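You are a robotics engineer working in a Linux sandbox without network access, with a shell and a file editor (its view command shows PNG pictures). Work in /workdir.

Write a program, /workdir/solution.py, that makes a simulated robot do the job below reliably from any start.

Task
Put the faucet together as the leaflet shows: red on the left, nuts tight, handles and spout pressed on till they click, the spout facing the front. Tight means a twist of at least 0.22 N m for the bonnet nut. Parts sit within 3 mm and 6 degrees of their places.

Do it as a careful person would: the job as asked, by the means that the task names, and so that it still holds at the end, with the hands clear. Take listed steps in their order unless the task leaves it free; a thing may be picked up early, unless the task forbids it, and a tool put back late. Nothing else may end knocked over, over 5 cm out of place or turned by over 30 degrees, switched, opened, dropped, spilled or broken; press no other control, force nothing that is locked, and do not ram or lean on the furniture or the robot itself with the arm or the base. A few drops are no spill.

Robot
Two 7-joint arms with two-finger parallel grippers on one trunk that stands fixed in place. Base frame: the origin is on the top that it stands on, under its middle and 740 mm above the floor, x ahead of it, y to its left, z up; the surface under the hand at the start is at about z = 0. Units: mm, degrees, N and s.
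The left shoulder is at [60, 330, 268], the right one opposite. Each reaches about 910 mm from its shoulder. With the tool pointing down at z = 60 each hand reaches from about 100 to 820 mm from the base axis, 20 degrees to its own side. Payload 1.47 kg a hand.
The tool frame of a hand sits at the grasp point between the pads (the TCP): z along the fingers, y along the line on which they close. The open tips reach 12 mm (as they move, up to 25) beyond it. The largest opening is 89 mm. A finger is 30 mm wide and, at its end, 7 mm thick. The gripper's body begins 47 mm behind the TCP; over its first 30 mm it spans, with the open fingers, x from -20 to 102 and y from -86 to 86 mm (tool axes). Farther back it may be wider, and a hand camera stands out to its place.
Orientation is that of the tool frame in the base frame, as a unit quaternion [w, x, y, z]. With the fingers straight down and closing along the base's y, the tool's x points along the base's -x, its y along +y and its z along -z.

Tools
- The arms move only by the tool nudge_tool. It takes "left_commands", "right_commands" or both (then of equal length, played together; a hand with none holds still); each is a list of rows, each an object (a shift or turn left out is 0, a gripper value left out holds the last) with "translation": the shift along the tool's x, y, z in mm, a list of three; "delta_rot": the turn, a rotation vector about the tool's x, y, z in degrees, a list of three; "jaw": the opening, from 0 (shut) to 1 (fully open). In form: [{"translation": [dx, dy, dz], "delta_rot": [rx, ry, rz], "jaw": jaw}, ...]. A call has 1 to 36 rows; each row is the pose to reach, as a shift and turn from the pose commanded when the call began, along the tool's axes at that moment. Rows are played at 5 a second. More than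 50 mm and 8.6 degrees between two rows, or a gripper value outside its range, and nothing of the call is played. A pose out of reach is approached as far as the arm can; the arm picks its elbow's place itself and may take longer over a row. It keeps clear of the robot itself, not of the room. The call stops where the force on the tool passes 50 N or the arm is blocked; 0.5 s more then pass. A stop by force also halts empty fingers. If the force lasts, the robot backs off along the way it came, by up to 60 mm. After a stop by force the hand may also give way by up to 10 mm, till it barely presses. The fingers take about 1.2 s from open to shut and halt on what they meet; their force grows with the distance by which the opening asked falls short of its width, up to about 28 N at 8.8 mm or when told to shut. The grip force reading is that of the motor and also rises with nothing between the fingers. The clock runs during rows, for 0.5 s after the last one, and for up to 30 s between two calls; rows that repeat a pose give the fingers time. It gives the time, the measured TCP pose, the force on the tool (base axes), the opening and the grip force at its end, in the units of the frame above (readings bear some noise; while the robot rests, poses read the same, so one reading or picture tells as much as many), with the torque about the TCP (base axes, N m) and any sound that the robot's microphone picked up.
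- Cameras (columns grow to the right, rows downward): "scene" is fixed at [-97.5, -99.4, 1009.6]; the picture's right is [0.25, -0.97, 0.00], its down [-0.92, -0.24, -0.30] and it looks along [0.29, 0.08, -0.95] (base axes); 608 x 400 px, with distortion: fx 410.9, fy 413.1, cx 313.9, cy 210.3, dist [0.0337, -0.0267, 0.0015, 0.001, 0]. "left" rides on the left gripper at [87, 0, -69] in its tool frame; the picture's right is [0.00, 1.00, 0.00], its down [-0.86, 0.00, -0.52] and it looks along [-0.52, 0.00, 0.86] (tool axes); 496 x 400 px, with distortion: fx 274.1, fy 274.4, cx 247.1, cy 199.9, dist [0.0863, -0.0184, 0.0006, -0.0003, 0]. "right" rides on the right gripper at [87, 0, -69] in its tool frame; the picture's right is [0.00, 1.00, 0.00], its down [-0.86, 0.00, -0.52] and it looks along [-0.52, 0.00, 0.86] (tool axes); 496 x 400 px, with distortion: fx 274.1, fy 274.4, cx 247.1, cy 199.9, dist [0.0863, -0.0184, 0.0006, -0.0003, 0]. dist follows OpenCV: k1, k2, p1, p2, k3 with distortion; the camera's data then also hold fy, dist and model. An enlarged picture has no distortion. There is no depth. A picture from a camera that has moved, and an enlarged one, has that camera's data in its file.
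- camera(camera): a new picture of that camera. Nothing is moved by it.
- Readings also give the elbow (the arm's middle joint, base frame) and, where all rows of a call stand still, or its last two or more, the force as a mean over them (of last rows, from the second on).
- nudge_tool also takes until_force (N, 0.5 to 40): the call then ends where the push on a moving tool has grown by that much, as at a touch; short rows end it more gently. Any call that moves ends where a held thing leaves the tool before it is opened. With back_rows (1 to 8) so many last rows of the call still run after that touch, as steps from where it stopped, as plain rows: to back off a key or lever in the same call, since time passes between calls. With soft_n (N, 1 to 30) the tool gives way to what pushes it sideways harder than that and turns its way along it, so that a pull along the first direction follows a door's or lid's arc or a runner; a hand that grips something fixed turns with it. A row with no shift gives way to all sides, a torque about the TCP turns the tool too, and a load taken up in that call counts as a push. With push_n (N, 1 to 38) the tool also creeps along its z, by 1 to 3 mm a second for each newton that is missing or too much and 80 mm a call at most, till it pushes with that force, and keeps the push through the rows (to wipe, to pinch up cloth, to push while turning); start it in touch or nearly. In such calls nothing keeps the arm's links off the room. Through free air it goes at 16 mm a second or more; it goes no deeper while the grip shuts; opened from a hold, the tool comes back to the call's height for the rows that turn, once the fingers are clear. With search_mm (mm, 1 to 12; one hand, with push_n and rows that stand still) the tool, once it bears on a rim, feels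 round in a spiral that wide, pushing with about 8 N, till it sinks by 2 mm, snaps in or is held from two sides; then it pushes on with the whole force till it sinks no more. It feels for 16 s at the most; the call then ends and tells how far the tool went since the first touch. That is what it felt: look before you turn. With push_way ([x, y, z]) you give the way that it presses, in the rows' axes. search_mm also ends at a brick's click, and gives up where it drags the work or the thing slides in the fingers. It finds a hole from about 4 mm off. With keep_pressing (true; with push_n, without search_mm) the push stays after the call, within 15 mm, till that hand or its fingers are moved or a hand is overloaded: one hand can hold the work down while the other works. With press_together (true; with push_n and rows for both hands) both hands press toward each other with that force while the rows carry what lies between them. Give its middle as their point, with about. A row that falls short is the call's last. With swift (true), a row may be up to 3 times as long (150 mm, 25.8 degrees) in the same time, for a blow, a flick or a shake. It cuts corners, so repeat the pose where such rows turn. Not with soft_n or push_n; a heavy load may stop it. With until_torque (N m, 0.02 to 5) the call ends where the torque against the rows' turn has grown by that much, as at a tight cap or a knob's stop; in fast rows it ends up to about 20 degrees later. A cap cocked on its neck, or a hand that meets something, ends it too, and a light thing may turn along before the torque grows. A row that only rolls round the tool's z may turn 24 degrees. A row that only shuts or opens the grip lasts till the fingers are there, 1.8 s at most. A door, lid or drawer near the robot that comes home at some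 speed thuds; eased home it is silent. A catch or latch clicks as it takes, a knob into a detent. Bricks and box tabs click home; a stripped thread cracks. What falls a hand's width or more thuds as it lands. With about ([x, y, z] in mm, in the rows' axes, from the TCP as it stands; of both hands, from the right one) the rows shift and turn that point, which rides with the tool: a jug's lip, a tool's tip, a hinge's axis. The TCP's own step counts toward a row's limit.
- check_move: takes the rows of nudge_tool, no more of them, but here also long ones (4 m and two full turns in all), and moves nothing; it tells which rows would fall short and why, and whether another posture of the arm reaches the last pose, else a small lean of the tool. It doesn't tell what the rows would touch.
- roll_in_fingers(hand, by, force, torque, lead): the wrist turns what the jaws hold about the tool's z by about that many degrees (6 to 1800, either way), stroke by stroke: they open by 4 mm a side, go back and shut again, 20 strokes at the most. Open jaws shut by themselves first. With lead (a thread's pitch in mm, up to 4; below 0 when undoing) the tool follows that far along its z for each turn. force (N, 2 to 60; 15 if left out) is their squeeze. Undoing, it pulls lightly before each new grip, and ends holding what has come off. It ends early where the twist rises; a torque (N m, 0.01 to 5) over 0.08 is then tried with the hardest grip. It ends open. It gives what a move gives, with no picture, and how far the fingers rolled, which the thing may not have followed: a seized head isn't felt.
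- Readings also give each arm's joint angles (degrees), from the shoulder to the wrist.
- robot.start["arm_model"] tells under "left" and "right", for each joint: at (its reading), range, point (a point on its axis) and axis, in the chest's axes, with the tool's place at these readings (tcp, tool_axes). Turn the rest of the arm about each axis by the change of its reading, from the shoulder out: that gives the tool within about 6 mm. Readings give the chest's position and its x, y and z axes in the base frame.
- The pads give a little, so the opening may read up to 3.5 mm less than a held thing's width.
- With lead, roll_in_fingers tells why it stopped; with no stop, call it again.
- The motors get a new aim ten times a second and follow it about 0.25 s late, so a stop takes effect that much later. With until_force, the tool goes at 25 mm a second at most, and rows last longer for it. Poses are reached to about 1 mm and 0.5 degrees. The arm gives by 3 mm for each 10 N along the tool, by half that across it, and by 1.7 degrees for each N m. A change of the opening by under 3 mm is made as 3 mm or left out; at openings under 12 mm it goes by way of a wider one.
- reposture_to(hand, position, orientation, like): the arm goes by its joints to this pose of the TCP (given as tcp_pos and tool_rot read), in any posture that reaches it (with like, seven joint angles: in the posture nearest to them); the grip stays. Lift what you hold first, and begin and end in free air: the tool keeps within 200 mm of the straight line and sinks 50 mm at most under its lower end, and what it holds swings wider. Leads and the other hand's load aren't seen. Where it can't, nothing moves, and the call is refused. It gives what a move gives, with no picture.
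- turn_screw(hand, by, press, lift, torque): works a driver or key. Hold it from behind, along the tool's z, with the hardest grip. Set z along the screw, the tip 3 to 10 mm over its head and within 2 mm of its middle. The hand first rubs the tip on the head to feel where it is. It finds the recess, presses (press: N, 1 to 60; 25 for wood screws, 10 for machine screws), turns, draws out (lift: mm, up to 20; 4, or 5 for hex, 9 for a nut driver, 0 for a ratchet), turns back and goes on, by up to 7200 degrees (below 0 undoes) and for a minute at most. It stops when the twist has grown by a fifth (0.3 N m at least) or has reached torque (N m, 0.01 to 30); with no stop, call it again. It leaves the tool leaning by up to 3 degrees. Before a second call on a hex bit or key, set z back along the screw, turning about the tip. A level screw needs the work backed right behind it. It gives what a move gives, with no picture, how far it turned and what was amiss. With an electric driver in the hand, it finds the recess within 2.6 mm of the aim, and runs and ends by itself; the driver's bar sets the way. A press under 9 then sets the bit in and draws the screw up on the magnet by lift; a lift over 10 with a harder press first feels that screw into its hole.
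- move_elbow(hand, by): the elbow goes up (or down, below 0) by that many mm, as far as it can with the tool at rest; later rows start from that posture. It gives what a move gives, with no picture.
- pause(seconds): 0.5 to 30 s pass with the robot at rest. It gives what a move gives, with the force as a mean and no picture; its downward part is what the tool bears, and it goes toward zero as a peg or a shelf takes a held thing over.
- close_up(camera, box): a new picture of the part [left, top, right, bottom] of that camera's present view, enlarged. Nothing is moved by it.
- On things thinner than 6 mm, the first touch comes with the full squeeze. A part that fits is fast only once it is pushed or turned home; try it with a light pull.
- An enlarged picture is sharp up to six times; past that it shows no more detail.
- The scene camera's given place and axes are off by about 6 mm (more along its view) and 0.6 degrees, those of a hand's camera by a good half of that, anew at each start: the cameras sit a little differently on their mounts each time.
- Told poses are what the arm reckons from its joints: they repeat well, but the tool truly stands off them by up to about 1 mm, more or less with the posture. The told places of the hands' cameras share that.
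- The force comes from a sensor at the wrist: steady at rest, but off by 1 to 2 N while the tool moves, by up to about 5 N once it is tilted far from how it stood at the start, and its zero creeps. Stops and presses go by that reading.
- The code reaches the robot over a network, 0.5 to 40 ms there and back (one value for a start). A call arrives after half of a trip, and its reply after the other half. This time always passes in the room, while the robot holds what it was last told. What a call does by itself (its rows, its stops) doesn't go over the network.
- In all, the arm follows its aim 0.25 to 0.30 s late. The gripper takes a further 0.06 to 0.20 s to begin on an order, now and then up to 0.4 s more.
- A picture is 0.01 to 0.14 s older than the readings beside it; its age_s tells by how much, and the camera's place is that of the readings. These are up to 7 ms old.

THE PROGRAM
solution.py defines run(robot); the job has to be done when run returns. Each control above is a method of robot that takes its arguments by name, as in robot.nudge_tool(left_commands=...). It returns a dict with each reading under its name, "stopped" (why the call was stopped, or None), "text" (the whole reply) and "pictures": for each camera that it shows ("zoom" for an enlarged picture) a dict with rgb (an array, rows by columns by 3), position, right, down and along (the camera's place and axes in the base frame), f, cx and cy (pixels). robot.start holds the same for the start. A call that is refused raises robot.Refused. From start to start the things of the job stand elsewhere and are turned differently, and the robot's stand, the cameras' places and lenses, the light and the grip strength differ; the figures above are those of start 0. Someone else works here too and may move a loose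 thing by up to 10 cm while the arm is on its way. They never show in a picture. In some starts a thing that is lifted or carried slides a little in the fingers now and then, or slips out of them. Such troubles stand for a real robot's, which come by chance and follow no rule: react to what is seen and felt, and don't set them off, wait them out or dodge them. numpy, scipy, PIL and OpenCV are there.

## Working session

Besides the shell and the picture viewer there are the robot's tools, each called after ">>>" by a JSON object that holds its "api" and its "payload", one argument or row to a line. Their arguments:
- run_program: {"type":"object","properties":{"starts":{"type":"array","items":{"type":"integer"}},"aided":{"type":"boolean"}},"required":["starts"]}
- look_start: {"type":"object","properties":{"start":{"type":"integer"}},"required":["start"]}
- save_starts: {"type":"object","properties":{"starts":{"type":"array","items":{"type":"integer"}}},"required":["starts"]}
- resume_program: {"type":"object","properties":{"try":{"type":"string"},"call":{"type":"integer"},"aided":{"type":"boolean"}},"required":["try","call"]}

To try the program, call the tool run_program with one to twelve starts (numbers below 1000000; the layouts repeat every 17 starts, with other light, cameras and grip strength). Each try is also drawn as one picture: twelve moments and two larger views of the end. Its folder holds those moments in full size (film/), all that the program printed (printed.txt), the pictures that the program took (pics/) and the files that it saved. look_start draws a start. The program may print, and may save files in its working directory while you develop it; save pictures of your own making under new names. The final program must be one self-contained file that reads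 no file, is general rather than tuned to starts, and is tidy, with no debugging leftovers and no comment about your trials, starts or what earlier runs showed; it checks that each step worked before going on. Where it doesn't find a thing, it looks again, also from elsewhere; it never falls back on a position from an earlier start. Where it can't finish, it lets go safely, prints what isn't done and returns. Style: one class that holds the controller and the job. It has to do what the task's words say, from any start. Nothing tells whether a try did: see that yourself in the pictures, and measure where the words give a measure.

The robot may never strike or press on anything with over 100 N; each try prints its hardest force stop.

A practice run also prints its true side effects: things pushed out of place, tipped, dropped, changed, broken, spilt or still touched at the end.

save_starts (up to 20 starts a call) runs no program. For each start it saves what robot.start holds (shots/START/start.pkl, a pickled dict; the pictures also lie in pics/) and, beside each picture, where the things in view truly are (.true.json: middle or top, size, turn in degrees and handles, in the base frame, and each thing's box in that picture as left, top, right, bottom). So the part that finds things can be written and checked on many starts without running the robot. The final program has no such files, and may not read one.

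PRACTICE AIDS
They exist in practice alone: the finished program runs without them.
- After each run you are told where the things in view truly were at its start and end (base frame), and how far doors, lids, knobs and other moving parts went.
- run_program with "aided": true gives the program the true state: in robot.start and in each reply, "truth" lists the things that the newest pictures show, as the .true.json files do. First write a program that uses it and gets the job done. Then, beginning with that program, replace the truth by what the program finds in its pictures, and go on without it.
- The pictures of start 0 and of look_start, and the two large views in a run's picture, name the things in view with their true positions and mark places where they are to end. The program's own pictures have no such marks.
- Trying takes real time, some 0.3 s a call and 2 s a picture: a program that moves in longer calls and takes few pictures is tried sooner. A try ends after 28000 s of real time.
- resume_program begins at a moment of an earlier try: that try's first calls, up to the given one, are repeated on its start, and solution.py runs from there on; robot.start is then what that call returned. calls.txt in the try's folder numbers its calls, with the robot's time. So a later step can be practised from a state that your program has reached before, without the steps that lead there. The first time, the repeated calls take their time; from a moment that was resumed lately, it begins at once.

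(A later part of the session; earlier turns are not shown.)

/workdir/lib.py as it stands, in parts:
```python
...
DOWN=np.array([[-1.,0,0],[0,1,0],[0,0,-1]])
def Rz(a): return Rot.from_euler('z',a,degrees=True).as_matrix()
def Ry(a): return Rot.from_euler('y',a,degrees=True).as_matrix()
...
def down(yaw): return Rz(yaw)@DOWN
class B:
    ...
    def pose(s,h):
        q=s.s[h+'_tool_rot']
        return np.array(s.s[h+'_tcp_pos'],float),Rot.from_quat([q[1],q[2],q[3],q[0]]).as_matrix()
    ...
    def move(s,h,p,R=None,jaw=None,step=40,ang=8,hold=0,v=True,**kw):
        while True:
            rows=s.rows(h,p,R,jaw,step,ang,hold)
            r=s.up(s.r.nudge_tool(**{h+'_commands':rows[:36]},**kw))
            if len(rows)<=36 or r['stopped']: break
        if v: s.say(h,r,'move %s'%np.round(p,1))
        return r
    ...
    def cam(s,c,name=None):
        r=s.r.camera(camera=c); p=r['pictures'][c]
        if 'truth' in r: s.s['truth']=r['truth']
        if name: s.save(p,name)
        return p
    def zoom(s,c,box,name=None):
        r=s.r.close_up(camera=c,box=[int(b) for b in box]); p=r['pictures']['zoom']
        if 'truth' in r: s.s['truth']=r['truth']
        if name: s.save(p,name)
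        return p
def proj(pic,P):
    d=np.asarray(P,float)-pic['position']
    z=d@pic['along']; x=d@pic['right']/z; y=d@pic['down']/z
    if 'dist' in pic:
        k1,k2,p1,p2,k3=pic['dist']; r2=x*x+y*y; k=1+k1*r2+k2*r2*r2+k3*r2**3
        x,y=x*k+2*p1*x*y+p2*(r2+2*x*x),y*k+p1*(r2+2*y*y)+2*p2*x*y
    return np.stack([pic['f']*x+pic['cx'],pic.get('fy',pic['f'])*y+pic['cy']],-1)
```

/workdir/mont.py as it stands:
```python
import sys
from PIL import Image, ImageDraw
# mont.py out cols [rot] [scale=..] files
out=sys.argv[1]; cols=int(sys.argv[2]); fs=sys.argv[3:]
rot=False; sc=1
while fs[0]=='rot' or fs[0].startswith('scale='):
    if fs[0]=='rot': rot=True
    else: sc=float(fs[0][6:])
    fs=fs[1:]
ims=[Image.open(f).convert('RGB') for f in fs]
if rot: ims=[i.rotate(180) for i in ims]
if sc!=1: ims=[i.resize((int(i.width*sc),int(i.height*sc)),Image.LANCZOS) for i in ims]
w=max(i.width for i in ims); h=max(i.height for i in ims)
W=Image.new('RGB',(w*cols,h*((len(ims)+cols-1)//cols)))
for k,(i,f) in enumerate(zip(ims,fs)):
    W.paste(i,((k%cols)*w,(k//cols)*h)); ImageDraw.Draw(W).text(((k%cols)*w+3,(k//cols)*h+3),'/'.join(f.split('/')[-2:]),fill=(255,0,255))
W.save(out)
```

View /workdir/v/a.png

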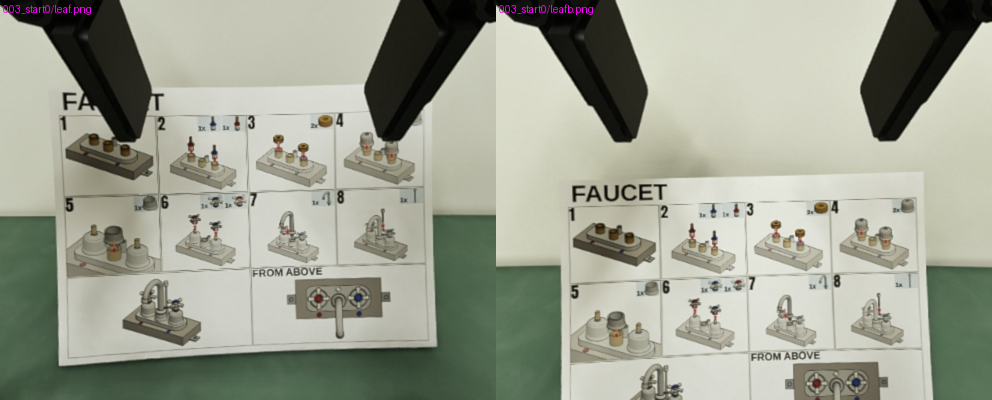

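View /workdir/v/b.png

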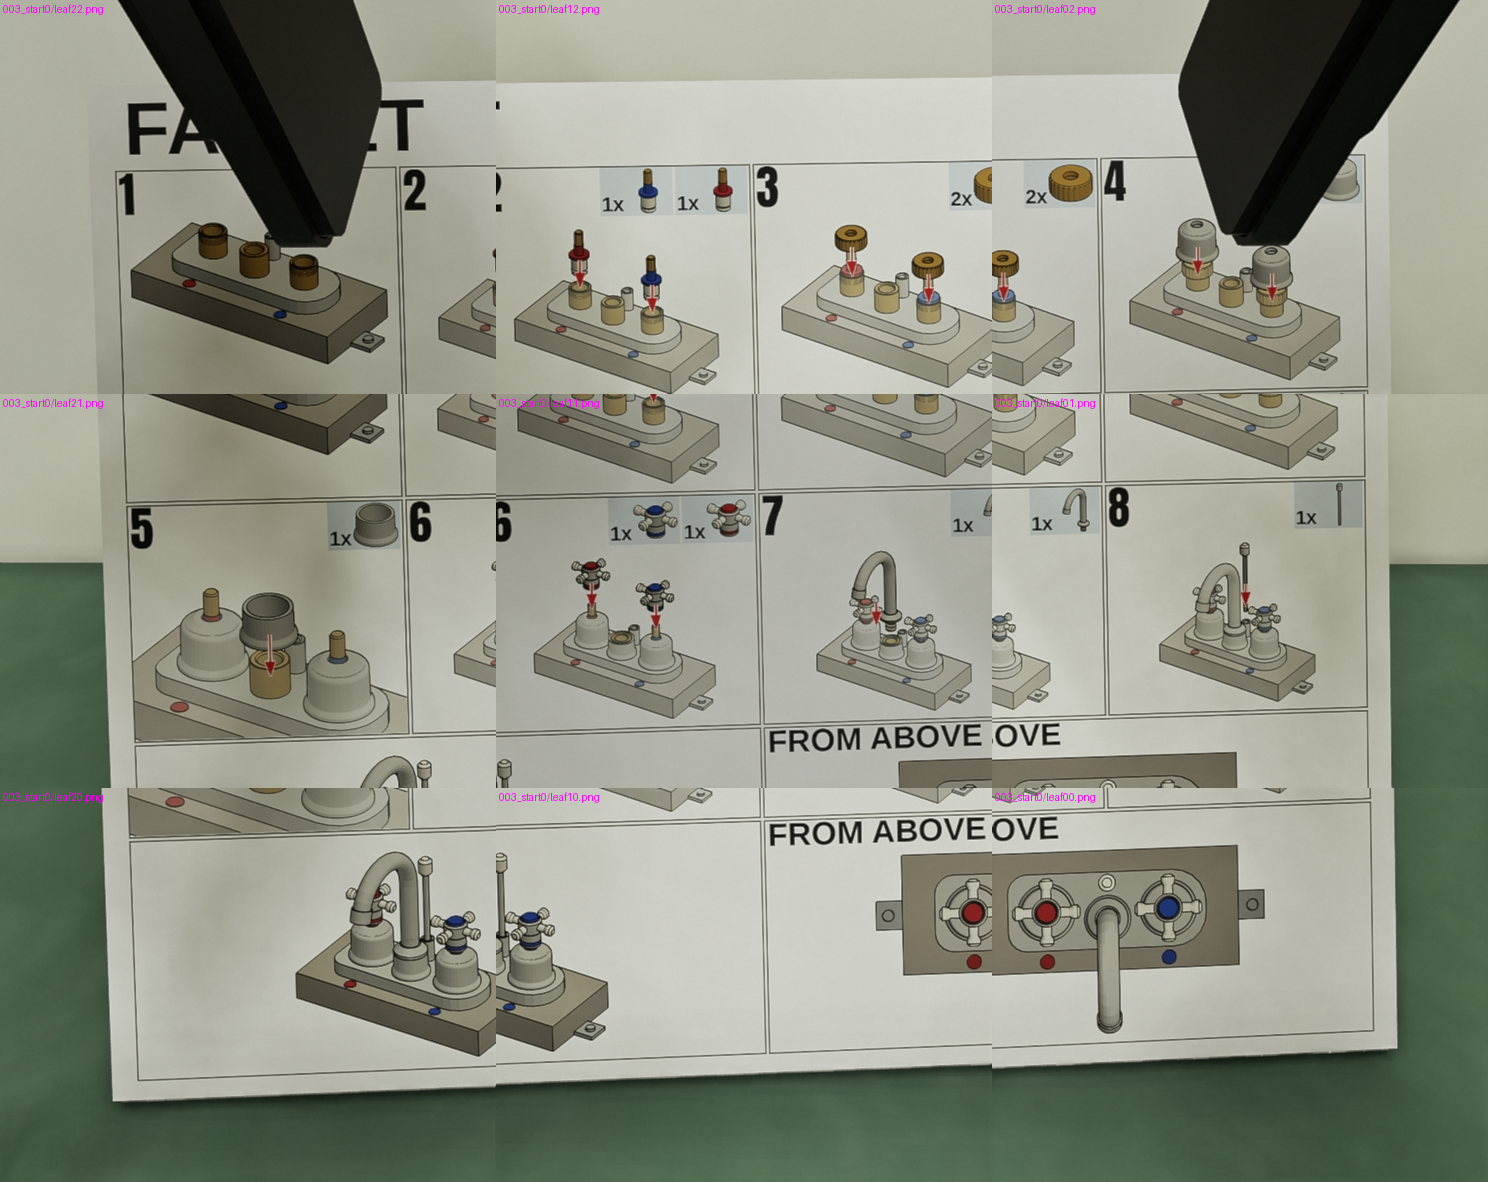

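View /workdir/v/c.png

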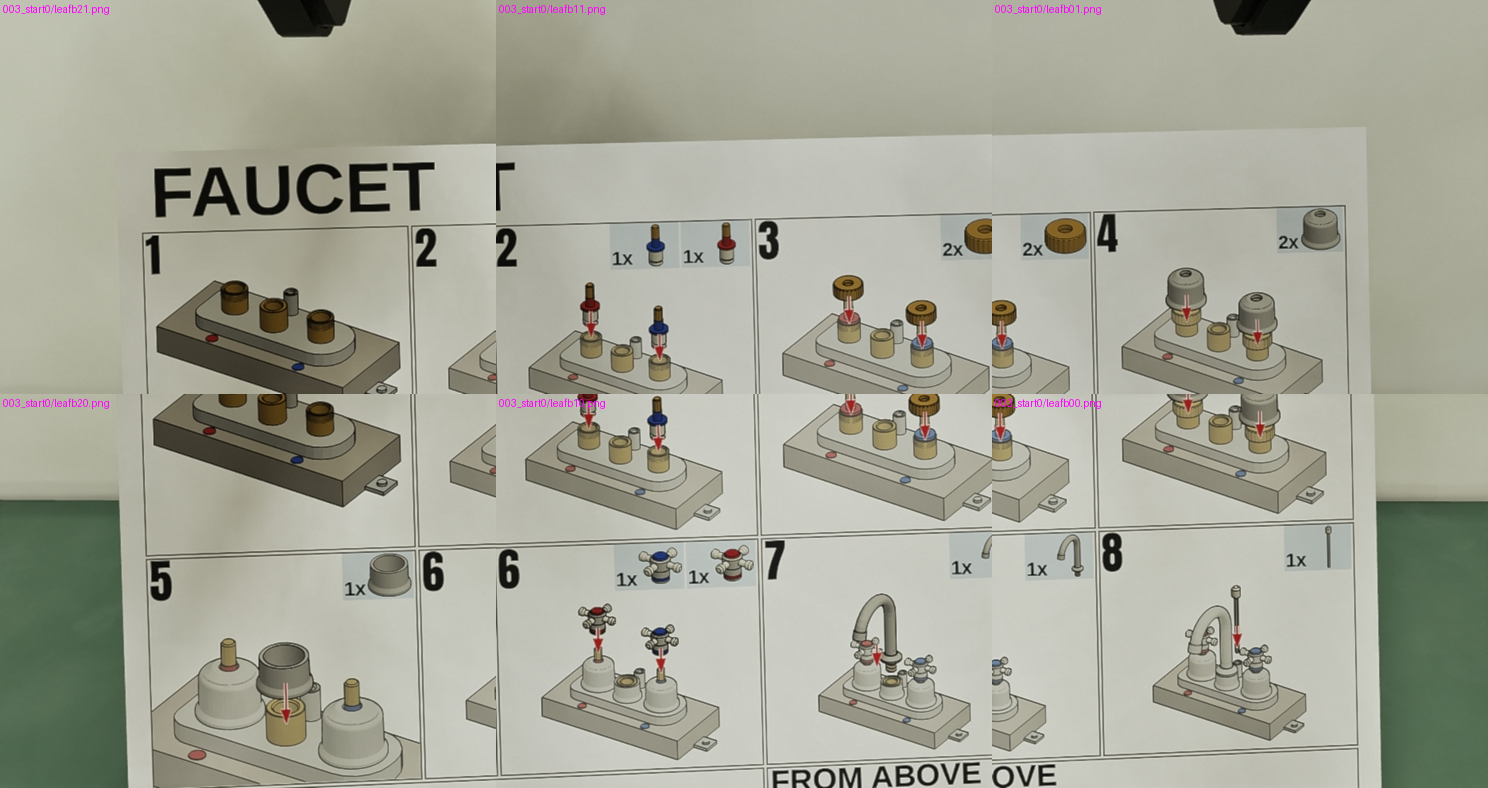

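```bash
cd /workdir && python3 -c "
import json,pickle
for s in list(range(17,34))+[41,43,45]:
    d=pickle.load(open(f'shots/{s}/start.pkl','rb'))
    T={}
    for c in ['scene','left','right']:
        for t in json.load(open(f'shots/{s}/pics/000_{c}.true.json'))['things']:
            T[t['name']]=t
    t=T.get('faucet spout'); print(s,s%17,d['left_tcp_pos'],d['right_tcp_pos'],d['pictures']['scene']['position'],t and (t['centre'],t['yaw'],t['tilt']),d['left_joint angles'],d['right_joint angles'], d['pictures']['left']['f'],d['pictures']['left']['dist'][0])
"
cat lib.py > solution.py; cat >> solution.py <<'EOF'
CAMP=np.array([87.,0,-69]); CAMA=np.array([-0.516,0,0.8566])
def look(b,h,P,R,dist,name,half=40):
    P=np.array(P,float)
    b.move(h,P-R@(CAMP+CAMA*dist),R,hold=2,v=False)
    p=b.cam(h,name+'_full')
    c=proj(p,P); w=max(half/dist*274,34)
    b.zoom(h,[c[0]-w*1.24,c[1]-w,c[0]+w*1.24,c[1]+w],name)
def run(robot):
    b=B(robot)
    T={}
    for t in robot.start['truth']: T.setdefault(t['name'],[]).append(t)
    print(robot.start['truth'])
    r=b.move('left',[350,400,350])
    b.move('right',[350,-200,250])
    h='right'
    look(b,h,[375,-50,50],down(0),260,'base0',100)
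    look(b,h,[375,-50,50],down(0),200,'base1',60)
    look(b,h,[375,-50,50],Ry(31)@DOWN,230,'base2',70)
    look(b,h,[375,-50,50],Ry(-25)@DOWN,300,'base3',70)
    look(b,h,[284,-5,28],Ry(-25)@DOWN,300,'cart',35)
    look(b,h,[284,-5,28],down(0),220,'cart1',35)
    look(b,h,[240,-87,18],down(0),220,'bell1',35)
    look(b,h,[257,-159,7],down(0),200,'nut1',25)
    look(b,h,[430,-221,12],down(0),200,'collar1',25)
    look(b,h,[430,-221,12],Ry(-25)@DOWN,300,'collar',25)
    look(b,h,[344,-281,16],Ry(-25)@DOWN,300,'handle',35)
    look(b,h,[344,-281,16],down(0),200,'handle1',35)
    look(b,h,[344,-281,16],Ry(31)@DOWN,220,'handle2',35)
    b.move('right',[350,-300,300],DOWN)
    h='left'
    look(b,h,[382,207,84],down(0),340,'spout1',90)
    look(b,h,[382,207,84],down(-72),340,'spout2',90)
    look(b,h,[382,207,84],Rz(-72)@Ry(-30)@DOWN,380,'spout3',90)
    look(b,h,[327,302,66],Rz(-72)@Ry(-30)@DOWN,330,'rod',70)
    b.move(h,[330,350,280])
    look(b,h,[217,51,18],Rz(-100)@Ry(-25)@DOWN,330,'bell',30)
EOF
```

```text
17 0 [380.1, 94.2, 307.9] [361.9, -149.2, 363.6] [ 103.4 -778.8  646.5] ([382.0, 207.0, 84.0], -72.0, 1) [37.5, -15.8, -1.0, 120.2, -0.3, 75.7, -143.4] [57.3, -26.0, -19.9, 117.8, -8.6, 86.8, -140.3] 274.1 0.0863
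18 1 [462.9, 7.1, 357.6] [418.2, -436.9, 298.1] [ 83.5 642.9 651.7] ([440.0, 142.0, 84.0], -79.0, 1) [31.2, 8.2, 8.3, 85.8, -1.2, 86.1, -140.4] [-62.0, -26.8, 37.1, 125.3, 16.2, 77.1, 148.5] 274.1 0.0863
19 2 [385.4, -69.3, 322.5] [68.3, -730.4, 315.2] [  55.7 -933.9  853.5] ([403.0, 83.0, 84.0], -86.0, 1) [48.3, 7.1, 2.7, 92.9, -0.4, 80.0, -128.9] [-87.6, -15.3, -1.1, 118.4, -0.3, 76.8, 91.4] 274.1 0.0863
20 3 [318.4, 227.6, 370.4] [372.4, -122.8, 300.1] [-105.6  107.2  986.3] ([278.0, 285.0, 84.0], -88.0, 1) [53.7, -41.4, -19.8, 126.0, -13.0, 93.6, -142.3] [57.5, -21.8, -20.1, 125.3, -7.6, 75.4, -139.4] 274.1 0.0863
21 4 [378.8, 98.9, 349.2] [397.4, -237.0, 303.7] [ -112.9 -1106.3   401.6] ([342.0, 279.0, 84.0], -122.0, 1) [49.0, -16.7, -10.9, 113.8, -3.2, 82.6, -141.1] [75.9, -39.6, -44.7, 127.2, -26.8, 84.0, -138.3] 274.1 0.0863
22 5 [436.9, 152.3, 299.7] [399.8, -233.2, 335.2] [-124.4 -189.6 1069.3] ([258.0, 287.0, 84.0], -66.0, 1) [40.1, -12.4, -13.4, 117.9, -3.0, 74.3, -152.2] [76.9, -38.1, -43.4, 121.6, -25.1, 88.2, -138.9] 274.1 0.0863
23 6 [367.0, 283.5, 340.3] [318.8, -29.1, 366.9] [-199.9  522.9  891.9] ([247.0, 246.0, 84.0], -74.0, 1) [63.7, -44.6, -35.9, 126.8, -24.2, 91.6, -144.2] [43.4, -15.4, 4.9, 110.0, 1.3, 85.3, -132.0] 274.1 0.0863
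24 7 [462.9, -5.4, 370.9] [68.0, -729.8, 288.2] [  83.2 -871.   894.6] ([396.0, -120.0, 13.0], -175.0, 94) [31.6, 10.4, 9.6, 80.8, -1.7, 88.8, -139.0] [-87.2, -15.1, -1.4, 122.7, -0.5, 72.5, 91.5] 274.1 0.0863
25 8 [381.6, 88.7, 312.7] [358.1, -158.6, 321.8] [-147.7  297.9  855.2] ([235.0, 133.0, 84.0], -86.0, 1) [48.1, -15.2, -9.8, 118.5, -2.7, 76.5, -140.7] [60.8, -29.4, -23.8, 126.4, -11.6, 81.1, -138.5] 274.1 0.0863
26 9 [318.7, -29.2, 376.2] [402.2, -472.3, 283.4] [-331.9 -832.1 1021. ] ([415.0, -29.0, 20.0], 47.0, 67) [41.6, -6.3, 11.7, 99.4, 1.3, 86.8, -126.8] [-59.4, -24.8, 31.0, 128.2, 13.0, 73.9, 145.4] 274.1 0.0863
27 10 [416.9, 201.4, 316.2] [401.0, -232.8, 305.1] [-280.8 -511.1 1134.4] ([276.0, 266.0, 84.0], -106.0, 1) [38.1, -20.2, -15.3, 121.9, -5.4, 77.8, -155.1] [76.5, -38.4, -45.0, 126.3, -26.3, 83.7, -138.4] 274.1 0.0863
28 11 [349.5, 176.2, 353.7] [434.1, -162.0, 291.7] [-211.6  461.   768.7] ([407.0, 148.0, 41.0], -163.0, 96) [61.3, -32.5, -23.8, 123.0, -12.6, 87.3, -138.5] [86.2, -24.2, -52.4, 119.9, -19.7, 76.0, -138.7] 274.1 0.0863
29 12 [360.4, 152.7, 354.9] [374.3, -113.6, 309.3] [159.8 724.5 668.2] ([451.0, 277.0, 84.0], -86.0, 1) [53.2, -26.2, -17.2, 119.9, -7.6, 85.4, -141.7] [50.5, -19.7, -13.6, 122.8, -4.5, 76.3, -141.3] 274.1 0.0863
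30 13 [367.6, 524.8, 311.6] [386.4, 64.3, 302.6] [  10.5   75.4 1096.8] ([373.0, 373.0, 28.0], -13.0, 95) [-42.8, -22.6, 8.7, 125.1, 3.4, 77.4, 144.5] [45.4, 6.4, 5.3, 97.0, -0.6, 76.6, -129.1] 274.1 0.0863
31 14 [451.5, 102.4, 279.7] [344.5, -186.9, 358.8] [-116.9 -173.7 1063.6] ([312.0, 265.0, 84.0], -76.0, 1) [25.9, -4.9, 4.1, 113.8, 0.4, 71.0, -150.1] [62.5, -34.9, -24.7, 123.3, -13.9, 89.1, -137.9] 274.1 0.0863
32 15 [461.5, 32.3, 286.0] [506.8, -431.4, 304.9] [  88.3   13.7 1072.5] ([407.0, 156.0, 84.0], -83.0, 1) [23.6, 4.3, 13.5, 102.4, -1.0, 73.4, -142.7] [-34.8, -4.5, 21.1, 108.9, 1.7, 75.3, 165.9] 274.1 0.0863
33 16 [442.9, 133.5, 271.4] [403.2, -228.4, 285.9] [ 48.1 720.7 713.6] ([377.0, 304.0, 84.0], -78.0, 1) [51.6, -9.7, -22.8, 119.3, -4.0, 69.7, -149.5] [77.4, -38.2, -46.9, 128.8, -27.3, 80.6, -137.7] 274.1 0.0863
41 7 [386.1, -65.5, 322.7] [69.1, -730.2, 343.6] [   37.8 -1072.    678.7] ([396.0, -120.0, 13.0], -175.0, 94) [47.0, 6.6, 3.8, 93.5, -0.4, 80.0, -129.2] [-87.6, -15.2, -1.0, 113.7, -0.3, 81.5, 91.6] 274.1 0.0863
43 9 [385.4, -71.4, 357.2] [382.8, -513.9, 300.4] [ -55.3 -945.9  385.2] ([415.0, -29.0, 20.0], 47.0, 67) [40.5, 8.3, 11.7, 85.8, -1.7, 86.0, -127.8] [-63.6, -24.2, 28.1, 125.6, 11.5, 76.3, 139.6] 274.1 0.0863
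45 11 [413.0, 209.0, 306.6] [350.2, -174.5, 369.9] [-315.6  814.8 1485. ] ([407.0, 148.0, 41.0], -163.0, 96) [37.9, -21.5, -15.9, 124.4, -5.9, 76.4, -155.5] [63.4, -32.0, -24.7, 119.7, -12.8, 89.9, -138.0] 274.1 0.0863
```

>>> {"api": "run_program", "payload": {
  "starts": [0],
  "aided": true
}}

```text
start 0: the program ran to its end; ended at 42 s after 58 calls; force stops 0; side effects: none; picture: runs/005_start0/film.png
truly, at the start (base frame, mm): hot cartridge middle [284.0, -5.0, 28.0], turned 160.0 degrees; trim bell middle [217.0, 51.0, 18.0], turned -128.0 degrees; cold cartridge middle [161.0, 274.0, 28.0], turned 174.0 degrees; trim bell middle [240.0, -87.0, 18.0], turned -48.0 degrees; spout collar middle [430.0, -221.0, 12.0], turned -44.0 degrees; lift rod middle [327.0, 302.0, 66.0], turned -72.0 degrees; bonnet nut middle [257.0, -159.0, 7.0], turned -119.0 degrees; hot handle middle [369.0, -370.0, 16.0], turned -88.0 degrees; bonnet nut middle [137.0, -233.0, 7.0], turned -98.0 degrees; cold handle middle [344.0, -281.0, 16.0], turned -123.0 degrees; faucet spout middle [382.0, 207.0, 84.0], turned -72.0 degrees; drilled block middle [375.0, 246.0, 14.0], turned -72.0 degrees; leaflet middle [602.0, -75.0, 133.0], turned -87.0 degrees
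truly, at the end (base frame, mm): hot cartridge middle [284.0, -5.0, 28.0], turned 160.0 degrees; trim bell middle [217.0, 51.0, 18.0], turned -128.0 degrees; cold cartridge middle [161.0, 274.0, 28.0], turned 174.0 degrees; trim bell middle [240.0, -87.0, 18.0], turned -48.0 degrees; spout collar middle [430.0, -221.0, 12.0], turned -44.0 degrees; lift rod middle [327.0, 302.0, 66.0], turned -72.0 degrees; bonnet nut middle [257.0, -159.0, 7.0], turned -119.0 degrees; hot handle middle [369.0, -370.0, 16.0], turned -88.0 degrees; bonnet nut middle [137.0, -233.0, 7.0], turned -98.0 degrees; cold handle middle [344.0, -281.0, 16.0], turned -123.0 degrees; faucet spout middle [382.0, 207.0, 84.0], turned -72.0 degrees; drilled block middle [375.0, 246.0, 14.0], turned -72.0 degrees; leaflet middle [602.0, -75.0, 133.0], turned -87.0 degrees
centre': [161.0, 274.0, 28.0], 'size': [24.0, 24.0, 57.0], 'yaw': 174.0, 'tilt': 0, 'foot_top_z': [0.0, 57.0]}, {'name': 'trim bell', 'centre': [240.0, -87.0, 18.0], 'size': [48.0, 48.0, 36.0], 'yaw': -48.0, 'tilt': 0, 'foot_top_z': [0.0, 37.0]}, {'name': 'spout collar', 'centre': [430.0, -221.0, 12.0], 'size': [39.0, 39.0, 24.0], 'yaw': -44.0, 'tilt': 0, 'foot_top_z': [0.0, 24.0]}, {'name': 'lift rod', 'centre': [327.0, 302.0, 66.0], 'size': [14.0, 14.0, 119.0], 'yaw': -72.0, 'tilt': 3, 'foot_top_z': [6.0, 125.0]}, {'name': 'bonnet nut', 'centre': [257.0, -159.0, 7.0], 'size': [34.0, 34.0, 14.0], 'yaw': -119.0, 'tilt': 0, 'foot_top_z': [0.0, 14.0]}, {'name': 'hot handle', 'centre': [369.0, -370.0, 16.0], 'size': [56.0, 56.0, 31.0], 'yaw': -88.0, 'tilt': 0, 'foot_top_z': [0.0, 31.0]}, {'name': 'bonnet nut', 'centre': [137.0, -233.0, 7.0], 'size': [34.0, 34.0, 14.0], 'yaw': -98.0, 'tilt': 0, 'foot_top_z': [0.0, 14.0]}, {'name': 'cold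 handle', 'centre': [344.0, -281.0, 16.0], 'size': [56.0, 56.0, 31.0], 'yaw': -123.0, 'tilt': 0, 'foot_top_z': [0.0, 31.0]}, {'name': 'faucet spout', 'centre': [382.0, 207.0, 84.0], 'size': [34.0, 113.0, 158.0], 'yaw': -72.0, 'tilt': 1, 'foot_top_z': [4.0, 164.0]}, {'name': 'drilled block', 'centre': [375.0, 246.0, 14.0], 'size': [200.0, 120.0, 28.0], 'yaw': -72.0, 'tilt': 0, 'foot_top_z': [0.0, 28.0]}, {'name': 'leaflet', 'centre': [602.0, -75.0, 133.0], 'size': [420.0, 193.0, 265.0], 'yaw': -87.0, 'tilt': 0, 'foot_top_z': [0.0, 265.0]}]
[3.0] left move [350 400 350] -> [350.7, 399.7, 350.2] rot [0. 0. 0.] F [-0.2, -0.1, 0.0] T [0.02, -0.03, 0.0] open 88.8 gf 0.1 stop=None ["left joints allow a turn about the tool's z of: [70.0, -360.0]"]
[4.1] right move [ 350 -200  250] -> [349.4, -199.8, 249.3] rot [-0.1 -0.1 -0.1] F [-0.1, -0.2, -0.2] T [0.04, -0.01, -0.01] open 88.8 gf 0.1 stop=None ["right joints allow a turn about the tool's z of: [360.0, -90.0]"]
[31.4] right move [ 350 -300  300] -> [350.4, -300.3, 300.7] rot [0.1 0.2 0.2] F [0.2, 0.0, -0.1] T [-0.01, 0.04, -0.02] open 88.8 gf 0.1 stop=None ["right joints allow a turn about the tool's z of: [360.0, -90.0]"]
[41.0] left move [330 350 280] -> [333.5, 347.0, 283.5] rot [  0.  -12.3 -71.9] F [-0.2, 0.2, 0.0] T [-0.03, -0.03, 0.0] open 88.8 gf 0.1 stop=None ['left hand out of reach, approached as far as the arm can: row 1 (row 1: joint 2, 7 at its end (1 is at the shoulder); short by 7.0 mm and 0.0 degrees)', "left joints allow a turn about the tool's z of: [0.0, -360.0]"]
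```

```bash
cd /workdir; R=runs/005_start0; python3 mont.py v/a.png 4 rot $R/{base0,base1,base2,base3,cart,cart1,bell1,nut1,collar1,collar,handle,handle1}.png;  python3 mont.py v/b.png 3 rot $R/{handle2,spout1,spout2,spout3,rod,bell}.png
```

```text
(no output)
```

View /workdir/v/a.png

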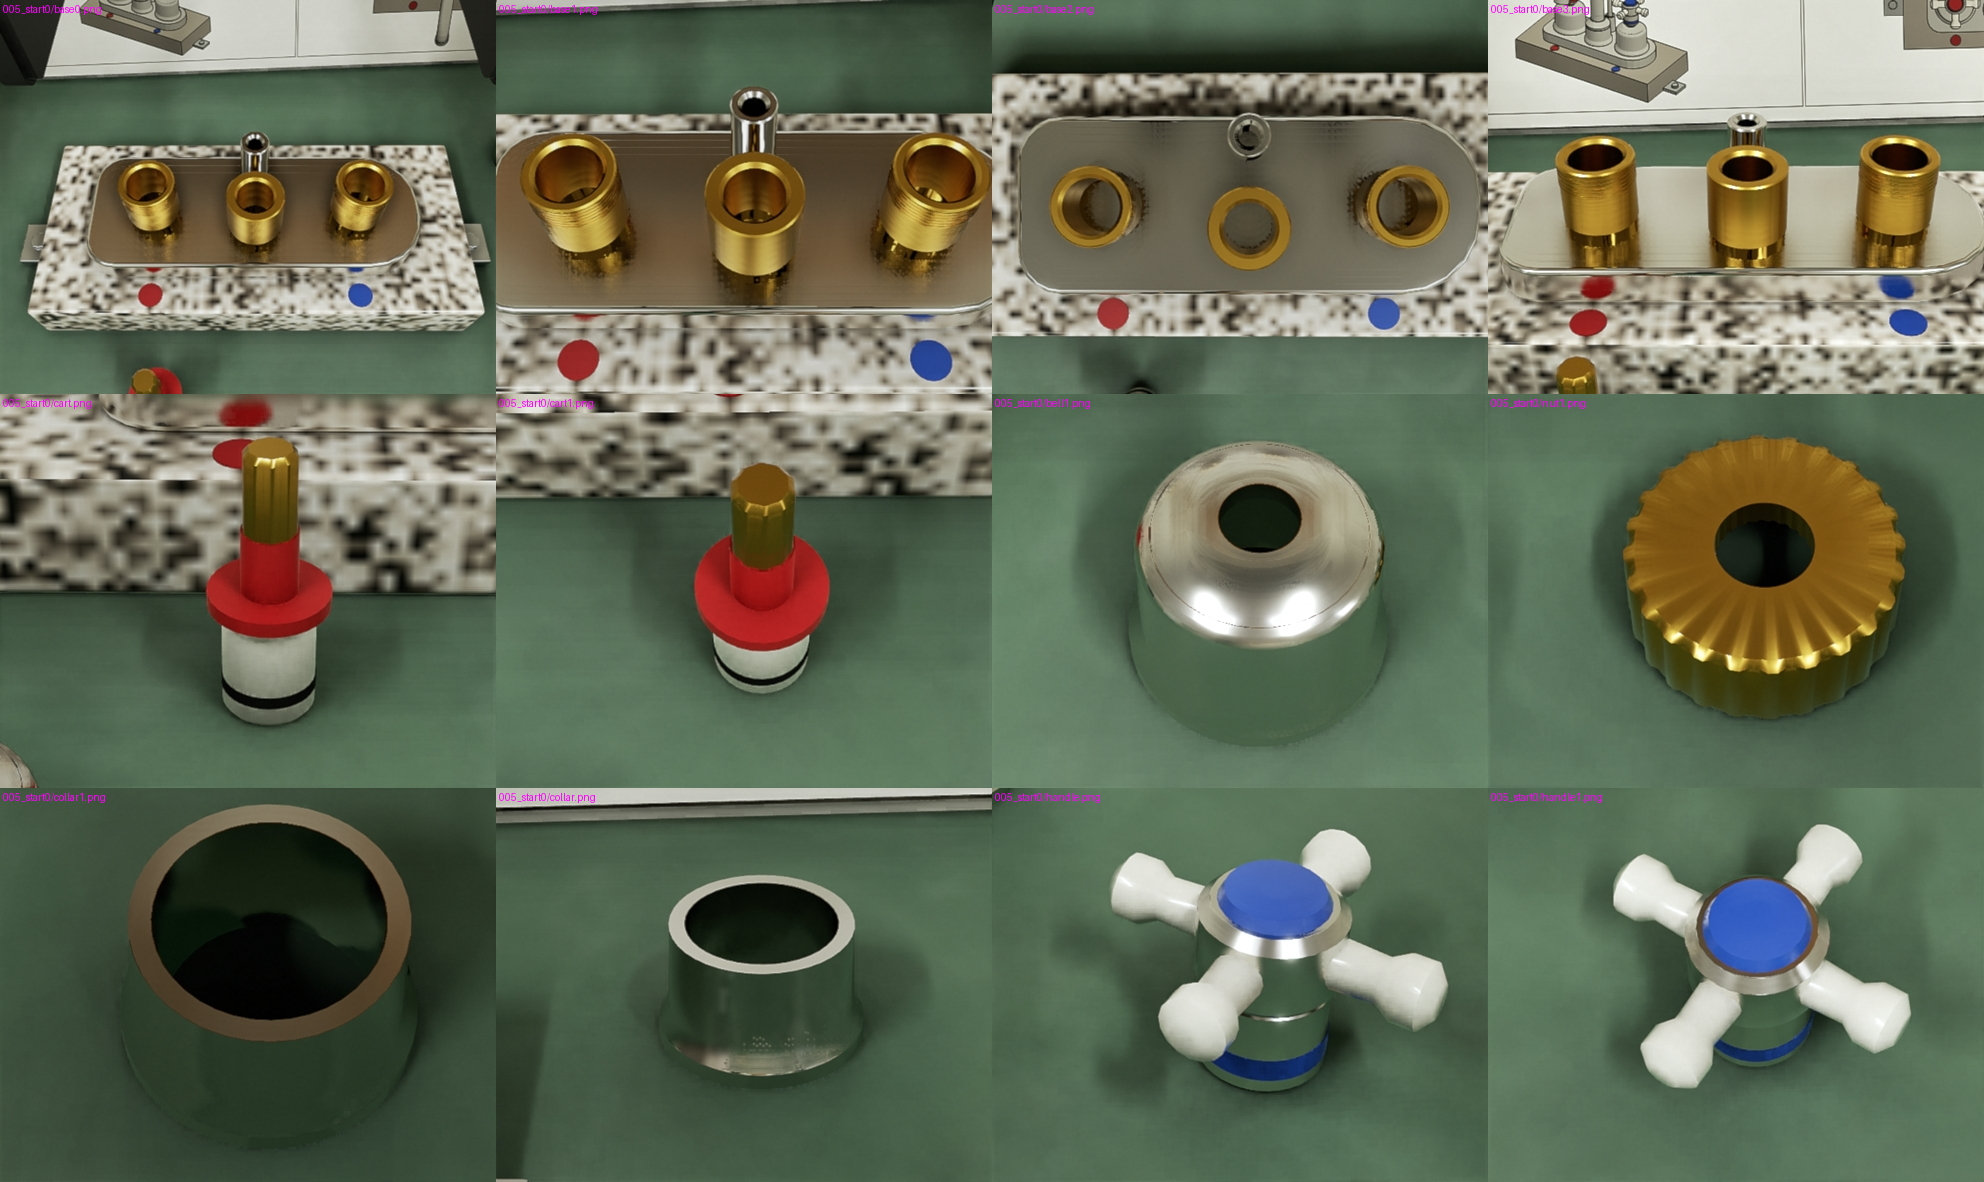

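View /workdir/v/b.png

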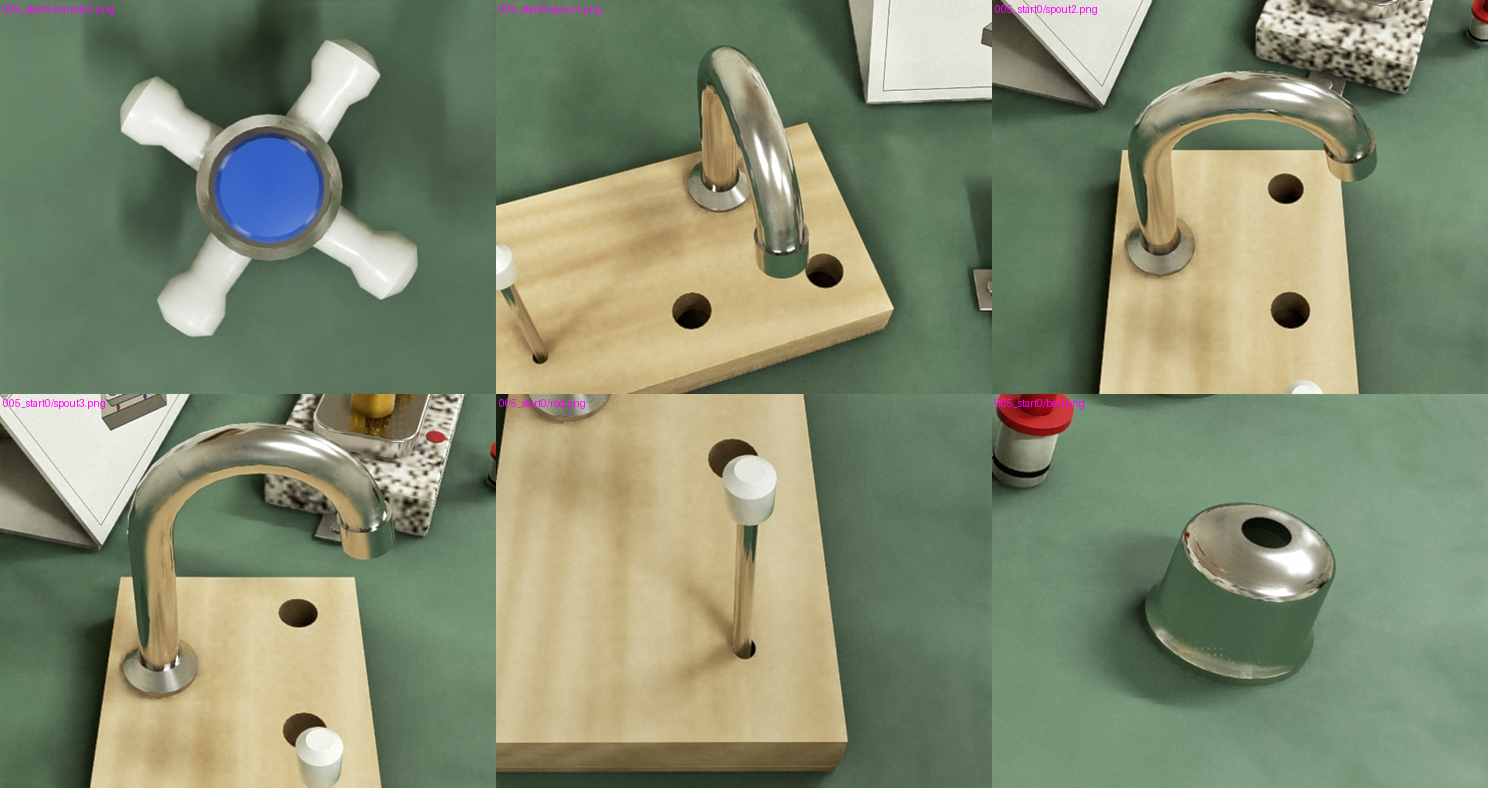

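```bash
cd /workdir && cat > off.py <<'EOF'
import pickle, glob, numpy as np, cv2
from PIL import Image
from lib import *
def load(f):
    f=f.replace('.png','').replace('.pkl','')
    d=pickle.load(open(f+'.pkl','rb')); d['rgb']=np.array(Image.open(f+'.png').convert('RGB')); return d
def tool(d,h):
    s=d['state']; q=s[h+'_tool_rot']
    return np.array(s[h+'_tcp_pos']),Rot.from_quat([q[1],q[2],q[3],q[0]]).as_matrix()
EOF
python3 -c "
from off import *
for f in sorted(glob.glob('runs/005_start0/*_full.pkl')):
    d=load(f)
    h=min(['left','right'],key=lambda h:np.linalg.norm(tool(d,h)[0]-d['position']))
    p,R=tool(d,h); print(f,h,np.round(R.T@(d['position']-p),1),np.round(R.T@d['along'],4),np.round(R.T@d['right'],4))
"
cat lib.py > solution.py; cat >> solution.py <<'EOF'
CAMP=np.array([87.,0,-69]); CAMA=np.array([-0.516,0,0.8566])
def look(b,h,P,R,dist,name,half=40):
    P=np.array(P,float)
    b.move(h,P-R@(CAMP+CAMA*dist),R,hold=2,v=False)
    p=b.cam(h,name+'_full')
    c=proj(p,P); w=max(half/dist*274,34)
    b.zoom(h,[c[0]-w*1.24,c[1]-w,c[0]+w*1.24,c[1]+w],name)
def run(robot):
    b=B(robot)
    T={}
    for t in robot.start['truth']: T.setdefault(t['name'],[]).append(t)
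    P=T['faucet spout'][0]['centre']
    b.move('right',[330,-600,350],v=False)
    h='left'
    look(b,h,P,Ry(31)@DOWN,330,'top',100)
    look(b,h,P,down(0),330,'v0',90)
    look(b,h,P,Ry(-20)@DOWN,330,'v1',90)
    b.move(h,b.pose(h)[0]+[0,0,100],v=False)
    look(b,h,P,Rz(-70)@Ry(-15)@DOWN,380,'v2',90)
    look(b,h,P,Rz(70)@Ry(-15)@DOWN,380,'v3',90)
EOF
```

```text
runs/005_start0/base0_full.pkl right [ 85.6   0.7 -68. ] [-5.163e-01 -6.000e-04  8.564e-01] [-2.2e-03  1.0e+00 -6.0e-04]
runs/005_start0/base1_full.pkl right [ 85.5   0.9 -68.5] [-5.163e-01 -7.000e-04  8.564e-01] [-2.3e-03  1.0e+00 -6.0e-04]
runs/005_start0/base2_full.pkl right [ 85.7   0.9 -68.7] [-0.5154 -0.0009  0.8569] [-1.5e-03  1.0e+00  2.0e-04]
runs/005_start0/base3_full.pkl right [ 85.6   0.8 -68.4] [-0.5157 -0.0015  0.8568] [-7.0e-04  1.0e+00  1.4e-03]
runs/005_start0/bell1_full.pkl right [ 85.8   1.  -68.3] [-5.179e-01 -2.000e-04  8.555e-01] [-5.e-04  1.e+00 -1.e-04]
runs/005_start0/bell_full.pkl left [ 86.7   0.5 -67.7] [-0.5169 -0.0009  0.856 ] [-1.e-03  1.e+00  4.e-04]
runs/005_start0/cart1_full.pkl right [ 85.5   0.8 -68.5] [-5.155e-01 -6.000e-04  8.569e-01] [-1.2e-03  1.0e+00  1.0e-04]
runs/005_start0/cart_full.pkl right [ 85.7   1.  -68.3] [-0.5168 -0.002   0.8561] [-0.0015  1.      0.0015]
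runs/005_start0/collar1_full.pkl right [ 85.7   0.9 -68.4] [-5.165e-01  1.000e-04  8.563e-01] [-9.e-04  1.e+00 -5.e-04]
runs/005_start0/collar_full.pkl right [ 85.8   0.8 -68.1] [-0.5163 -0.0012  0.8564] [-1.5e-03  1.0e+00  5.0e-04]
runs/005_start0/handle1_full.pkl right [ 85.9   0.9 -68.4] [-0.5165 -0.0013  0.8563] [-2.1e-03  1.0e+00  4.0e-04]
runs/005_start0/handle2_full.pkl right [ 85.6   0.7 -68.7] [-0.5157  0.001   0.8568] [-0.0011  1.     -0.0017]
runs/005_start0/handle_full.pkl right [ 85.6   1.1 -68.4] [-0.5156 -0.0018  0.8568] [-2.3e-03  1.0e+00  8.0e-04]
runs/005_start0/nut1_full.pkl right [ 85.5   0.8 -68.2] [-5.167e-01 -8.000e-04  8.562e-01] [-1.7e-03  1.0e+00 -1.0e-04]
runs/005_start0/rod_full.pkl left [ 86.9   0.7 -67.7] [-0.517  -0.0013  0.856 ] [-1.2e-03  1.0e+00  7.0e-04]
runs/005_start0/spout1_full.pkl left [ 86.9   0.4 -67.8] [-5.159e-01 -3.000e-04  8.567e-01] [-1.3e-03  1.0e+00 -5.0e-04]
runs/005_start0/spout2_full.pkl left [ 87.1   0.8 -67.8] [-0.517  -0.0022  0.8561] [-0.0018  0.9999  0.0014]
runs/005_start0/spout3_full.pkl left [ 86.9   0.6 -67.8] [-0.5163 -0.0012  0.8564] [-1.6e-03  1.0e+00  4.0e-04]
```

>>> {"api": "run_program", "payload": {
  "starts": [7,9,11,13],
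  "aided": true
}}

```text
start 7: the program ran to its end; ended at 17 s after 17 calls; force stops 0; side effects: none; picture: runs/006_start7/film.png
truly, at the start (base frame, mm): hot cartridge middle [465.0, -241.0, 28.0], turned -5.0 degrees; trim bell middle [361.0, -614.0, 18.0], turned 125.0 degrees; cold cartridge middle [209.0, -79.0, 28.0], turned -103.0 degrees; trim bell middle [286.0, -708.0, 18.0], turned -22.0 degrees; spout collar middle [230.0, -305.0, 12.0], turned 83.0 degrees; lift rod middle [358.0, 137.0, 66.0], turned -105.0 degrees; bonnet nut middle [191.0, -405.0, 7.0], turned -78.0 degrees; hot handle middle [490.0, -541.0, 16.0], turned 14.0 degrees; bonnet nut middle [251.0, -460.0, 7.0], turned -103.0 degrees; cold handle middle [478.0, -352.0, 16.0], turned -80.0 degrees; faucet spout middle [396.0, -120.0, 13.0], turned -175.0 degrees; drilled block middle [367.0, 64.0, 14.0], turned -105.0 degrees
truly, at the end (base frame, mm): hot cartridge middle [465.0, -241.0, 28.0], turned -5.0 degrees; trim bell middle [361.0, -614.0, 18.0], turned 125.0 degrees; cold cartridge middle [209.0, -79.0, 28.0], turned -103.0 degrees; trim bell middle [286.0, -708.0, 18.0], turned -22.0 degrees; spout collar middle [230.0, -305.0, 12.0], turned 83.0 degrees; lift rod middle [358.0, 137.0, 66.0], turned -105.0 degrees; bonnet nut middle [191.0, -405.0, 7.0], turned -78.0 degrees; hot handle middle [490.0, -541.0, 16.0], turned 14.0 degrees; bonnet nut middle [251.0, -460.0, 7.0], turned -103.0 degrees; cold handle middle [478.0, -352.0, 16.0], turned -80.0 degrees; faucet spout middle [396.0, -120.0, 13.0], turned -175.0 degrees; leaflet middle [658.0, -357.0, 133.0], turned -86.0 degrees; drilled block middle [367.0, 64.0, 14.0],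 turned -105.0 degrees

start 9: the program ran to its end; ended at 16 s after 17 calls; force stops 0; side effects: none; picture: runs/006_start9/film.png
truly, at the start (base frame, mm): hot cartridge middle [442.0, -30.0, 12.0], turned -36.0 degrees; trim bell middle [260.0, -515.0, 18.0], turned -112.0 degrees; cold cartridge middle [286.0, -157.0, 28.0], turned -171.0 degrees; trim bell middle [139.0, -106.0, 18.0], turned 63.0 degrees; spout collar middle [557.0, -331.0, 12.0], turned 22.0 degrees; lift rod middle [335.0, 228.0, 66.0], turned -62.0 degrees; bonnet nut middle [222.0, -317.0, 7.0], turned -48.0 degrees; hot handle middle [436.0, -501.0, 16.0], turned -157.0 degrees; bonnet nut middle [295.0, -382.0, 7.0], turned -17.0 degrees; cold handle middle [405.0, -348.0, 16.0], turned -81.0 degrees; faucet spout middle [415.0, -29.0, 20.0], turned 47.0 degrees; leaflet middle [633.0, -46.0, 133.0], turned -90.0 degrees; drilled block middle [391.0, 182.0, 14.0], turned -62.0 degrees
truly, at the end (base frame, mm): hot cartridge middle [442.0, -30.0, 12.0], turned -36.0 degrees; trim bell middle [260.0, -515.0, 18.0], turned -112.0 degrees; cold cartridge middle [286.0, -157.0, 28.0], turned -171.0 degrees; trim bell middle [139.0, -106.0, 18.0], turned 63.0 degrees; spout collar middle [557.0, -331.0, 12.0], turned 22.0 degrees; lift rod middle [335.0, 228.0, 66.0], turned -62.0 degrees; bonnet nut middle [222.0, -317.0, 7.0], turned -48.0 degrees; hot handle middle [436.0, -501.0, 16.0], turned -157.0 degrees; bonnet nut middle [295.0, -382.0, 7.0], turned -17.0 degrees; cold handle middle [405.0, -348.0, 16.0], turned -81.0 degrees; faucet spout middle [415.0, -29.0, 20.0], turned 47.0 degrees; leaflet middle [633.0, -46.0, 133.0], turned -90.0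 degrees; drilled block middle [391.0, 182.0, 14.0], turned -62.0 degrees

start 11: the program ran to its end; ended at 18 s after 17 calls; force stops 0; side effects: none; picture: runs/006_start11/film.png
truly, at the start (base frame, mm): hot cartridge middle [473.0, 349.0, 28.0], turned -152.0 degrees; trim bell middle [581.0, -219.0, 18.0], turned -176.0 degrees; cold cartridge middle [274.0, 97.0, 28.0], turned 44.0 degrees; trim bell middle [347.0, -323.0, 18.0], turned -4.0 degrees; spout collar middle [181.0, -304.0, 12.0], turned 5.0 degrees; lift rod middle [323.0, 413.0, 66.0], turned -90.0 degrees; bonnet nut middle [259.0, -120.0, 7.0], turned -92.0 degrees; hot handle middle [448.0, -251.0, 16.0], turned -93.0 degrees; bonnet nut middle [235.0, -226.0, 7.0], turned -128.0 degrees; cold handle middle [396.0, -147.0, 16.0], turned -81.0 degrees; faucet spout middle [407.0, 148.0, 41.0], turned -163.0 degrees; leaflet middle [614.0, 62.0, 133.0], turned -83.0 degrees; drilled block middle [355.0, 341.0, 14.0], turned -90.0 degrees
truly, at the end (base frame, mm): hot cartridge middle [473.0, 349.0, 28.0], turned -152.0 degrees; trim bell middle [581.0, -219.0, 18.0], turned -176.0 degrees; cold cartridge middle [274.0, 97.0, 28.0], turned 44.0 degrees; trim bell middle [347.0, -323.0, 18.0], turned -4.0 degrees; spout collar middle [181.0, -304.0, 12.0], turned 5.0 degrees; lift rod middle [323.0, 413.0, 66.0], turned -90.0 degrees; bonnet nut middle [259.0, -120.0, 7.0], turned -92.0 degrees; hot handle middle [448.0, -251.0, 16.0], turned -93.0 degrees; bonnet nut middle [235.0, -226.0, 7.0], turned -128.0 degrees; cold handle middle [396.0, -147.0, 16.0], turned -81.0 degrees; faucet spout middle [407.0, 148.0, 41.0], turned -163.0 degrees; leaflet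 middle [614.0, 62.0, 133.0], turned -83.0 degrees; drilled block middle [355.0, 341.0, 14.0], turned -90.0 degrees

start 13: the program ran to its end; ended at 19 s after 17 calls; force stops 0; side effects: none; picture: runs/006_start13/film.png
truly, at the start (base frame, mm): hot cartridge middle [184.0, 246.0, 28.0], turned 72.0 degrees; trim bell middle [86.0, -198.0, 18.0], turned -160.0 degrees; cold cartridge middle [69.0, 218.0, 28.0], turned -155.0 degrees; trim bell middle [141.0, 49.0, 18.0], turned -43.0 degrees; spout collar middle [180.0, 151.0, 12.0], turned 137.0 degrees; lift rod middle [260.0, 482.0, 66.0], turned -74.0 degrees; bonnet nut middle [292.0, -67.0, 7.0], turned -94.0 degrees; hot handle middle [383.0, -236.0, 16.0], turned -74.0 degrees; bonnet nut middle [272.0, -137.0, 7.0], turned -150.0 degrees; cold handle middle [363.0, -145.0, 16.0], turned -47.0 degrees; faucet spout middle [373.0, 373.0, 28.0], turned -13.0 degrees; leaflet middle [595.0, 170.0, 133.0], turned -93.0 degrees; drilled block middle [305.0, 424.0, 14.0], turned -74.0 degrees
truly, at the end (base frame, mm): hot cartridge middle [184.0, 246.0, 28.0], turned 72.0 degrees; trim bell middle [86.0, -198.0, 18.0], turned -160.0 degrees; trim bell middle [141.0, 49.0, 18.0], turned -43.0 degrees; spout collar middle [180.0, 151.0, 12.0], turned 137.0 degrees; lift rod middle [260.0, 482.0, 66.0], turned -74.0 degrees; bonnet nut middle [292.0, -67.0, 7.0], turned -94.0 degrees; hot handle middle [383.0, -236.0, 16.0], turned -74.0 degrees; bonnet nut middle [272.0, -137.0, 7.0], turned -150.0 degrees; cold handle middle [363.0, -145.0, 16.0], turned -47.0 degrees; faucet spout middle [373.0, 373.0, 28.0], turned -13.0 degrees; drilled block middle [305.0, 424.0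, 14.0], turned -74.0 degrees; leaflet middle [595.0, 170.0, 133.0], turned -93.0 degrees
```

```bash
cd /workdir; python3 mont.py v/a.png 4 rot runs/006_start{7,9,11,13}/{top,v1,v2,v3}.png
```

```text
(no output)
```

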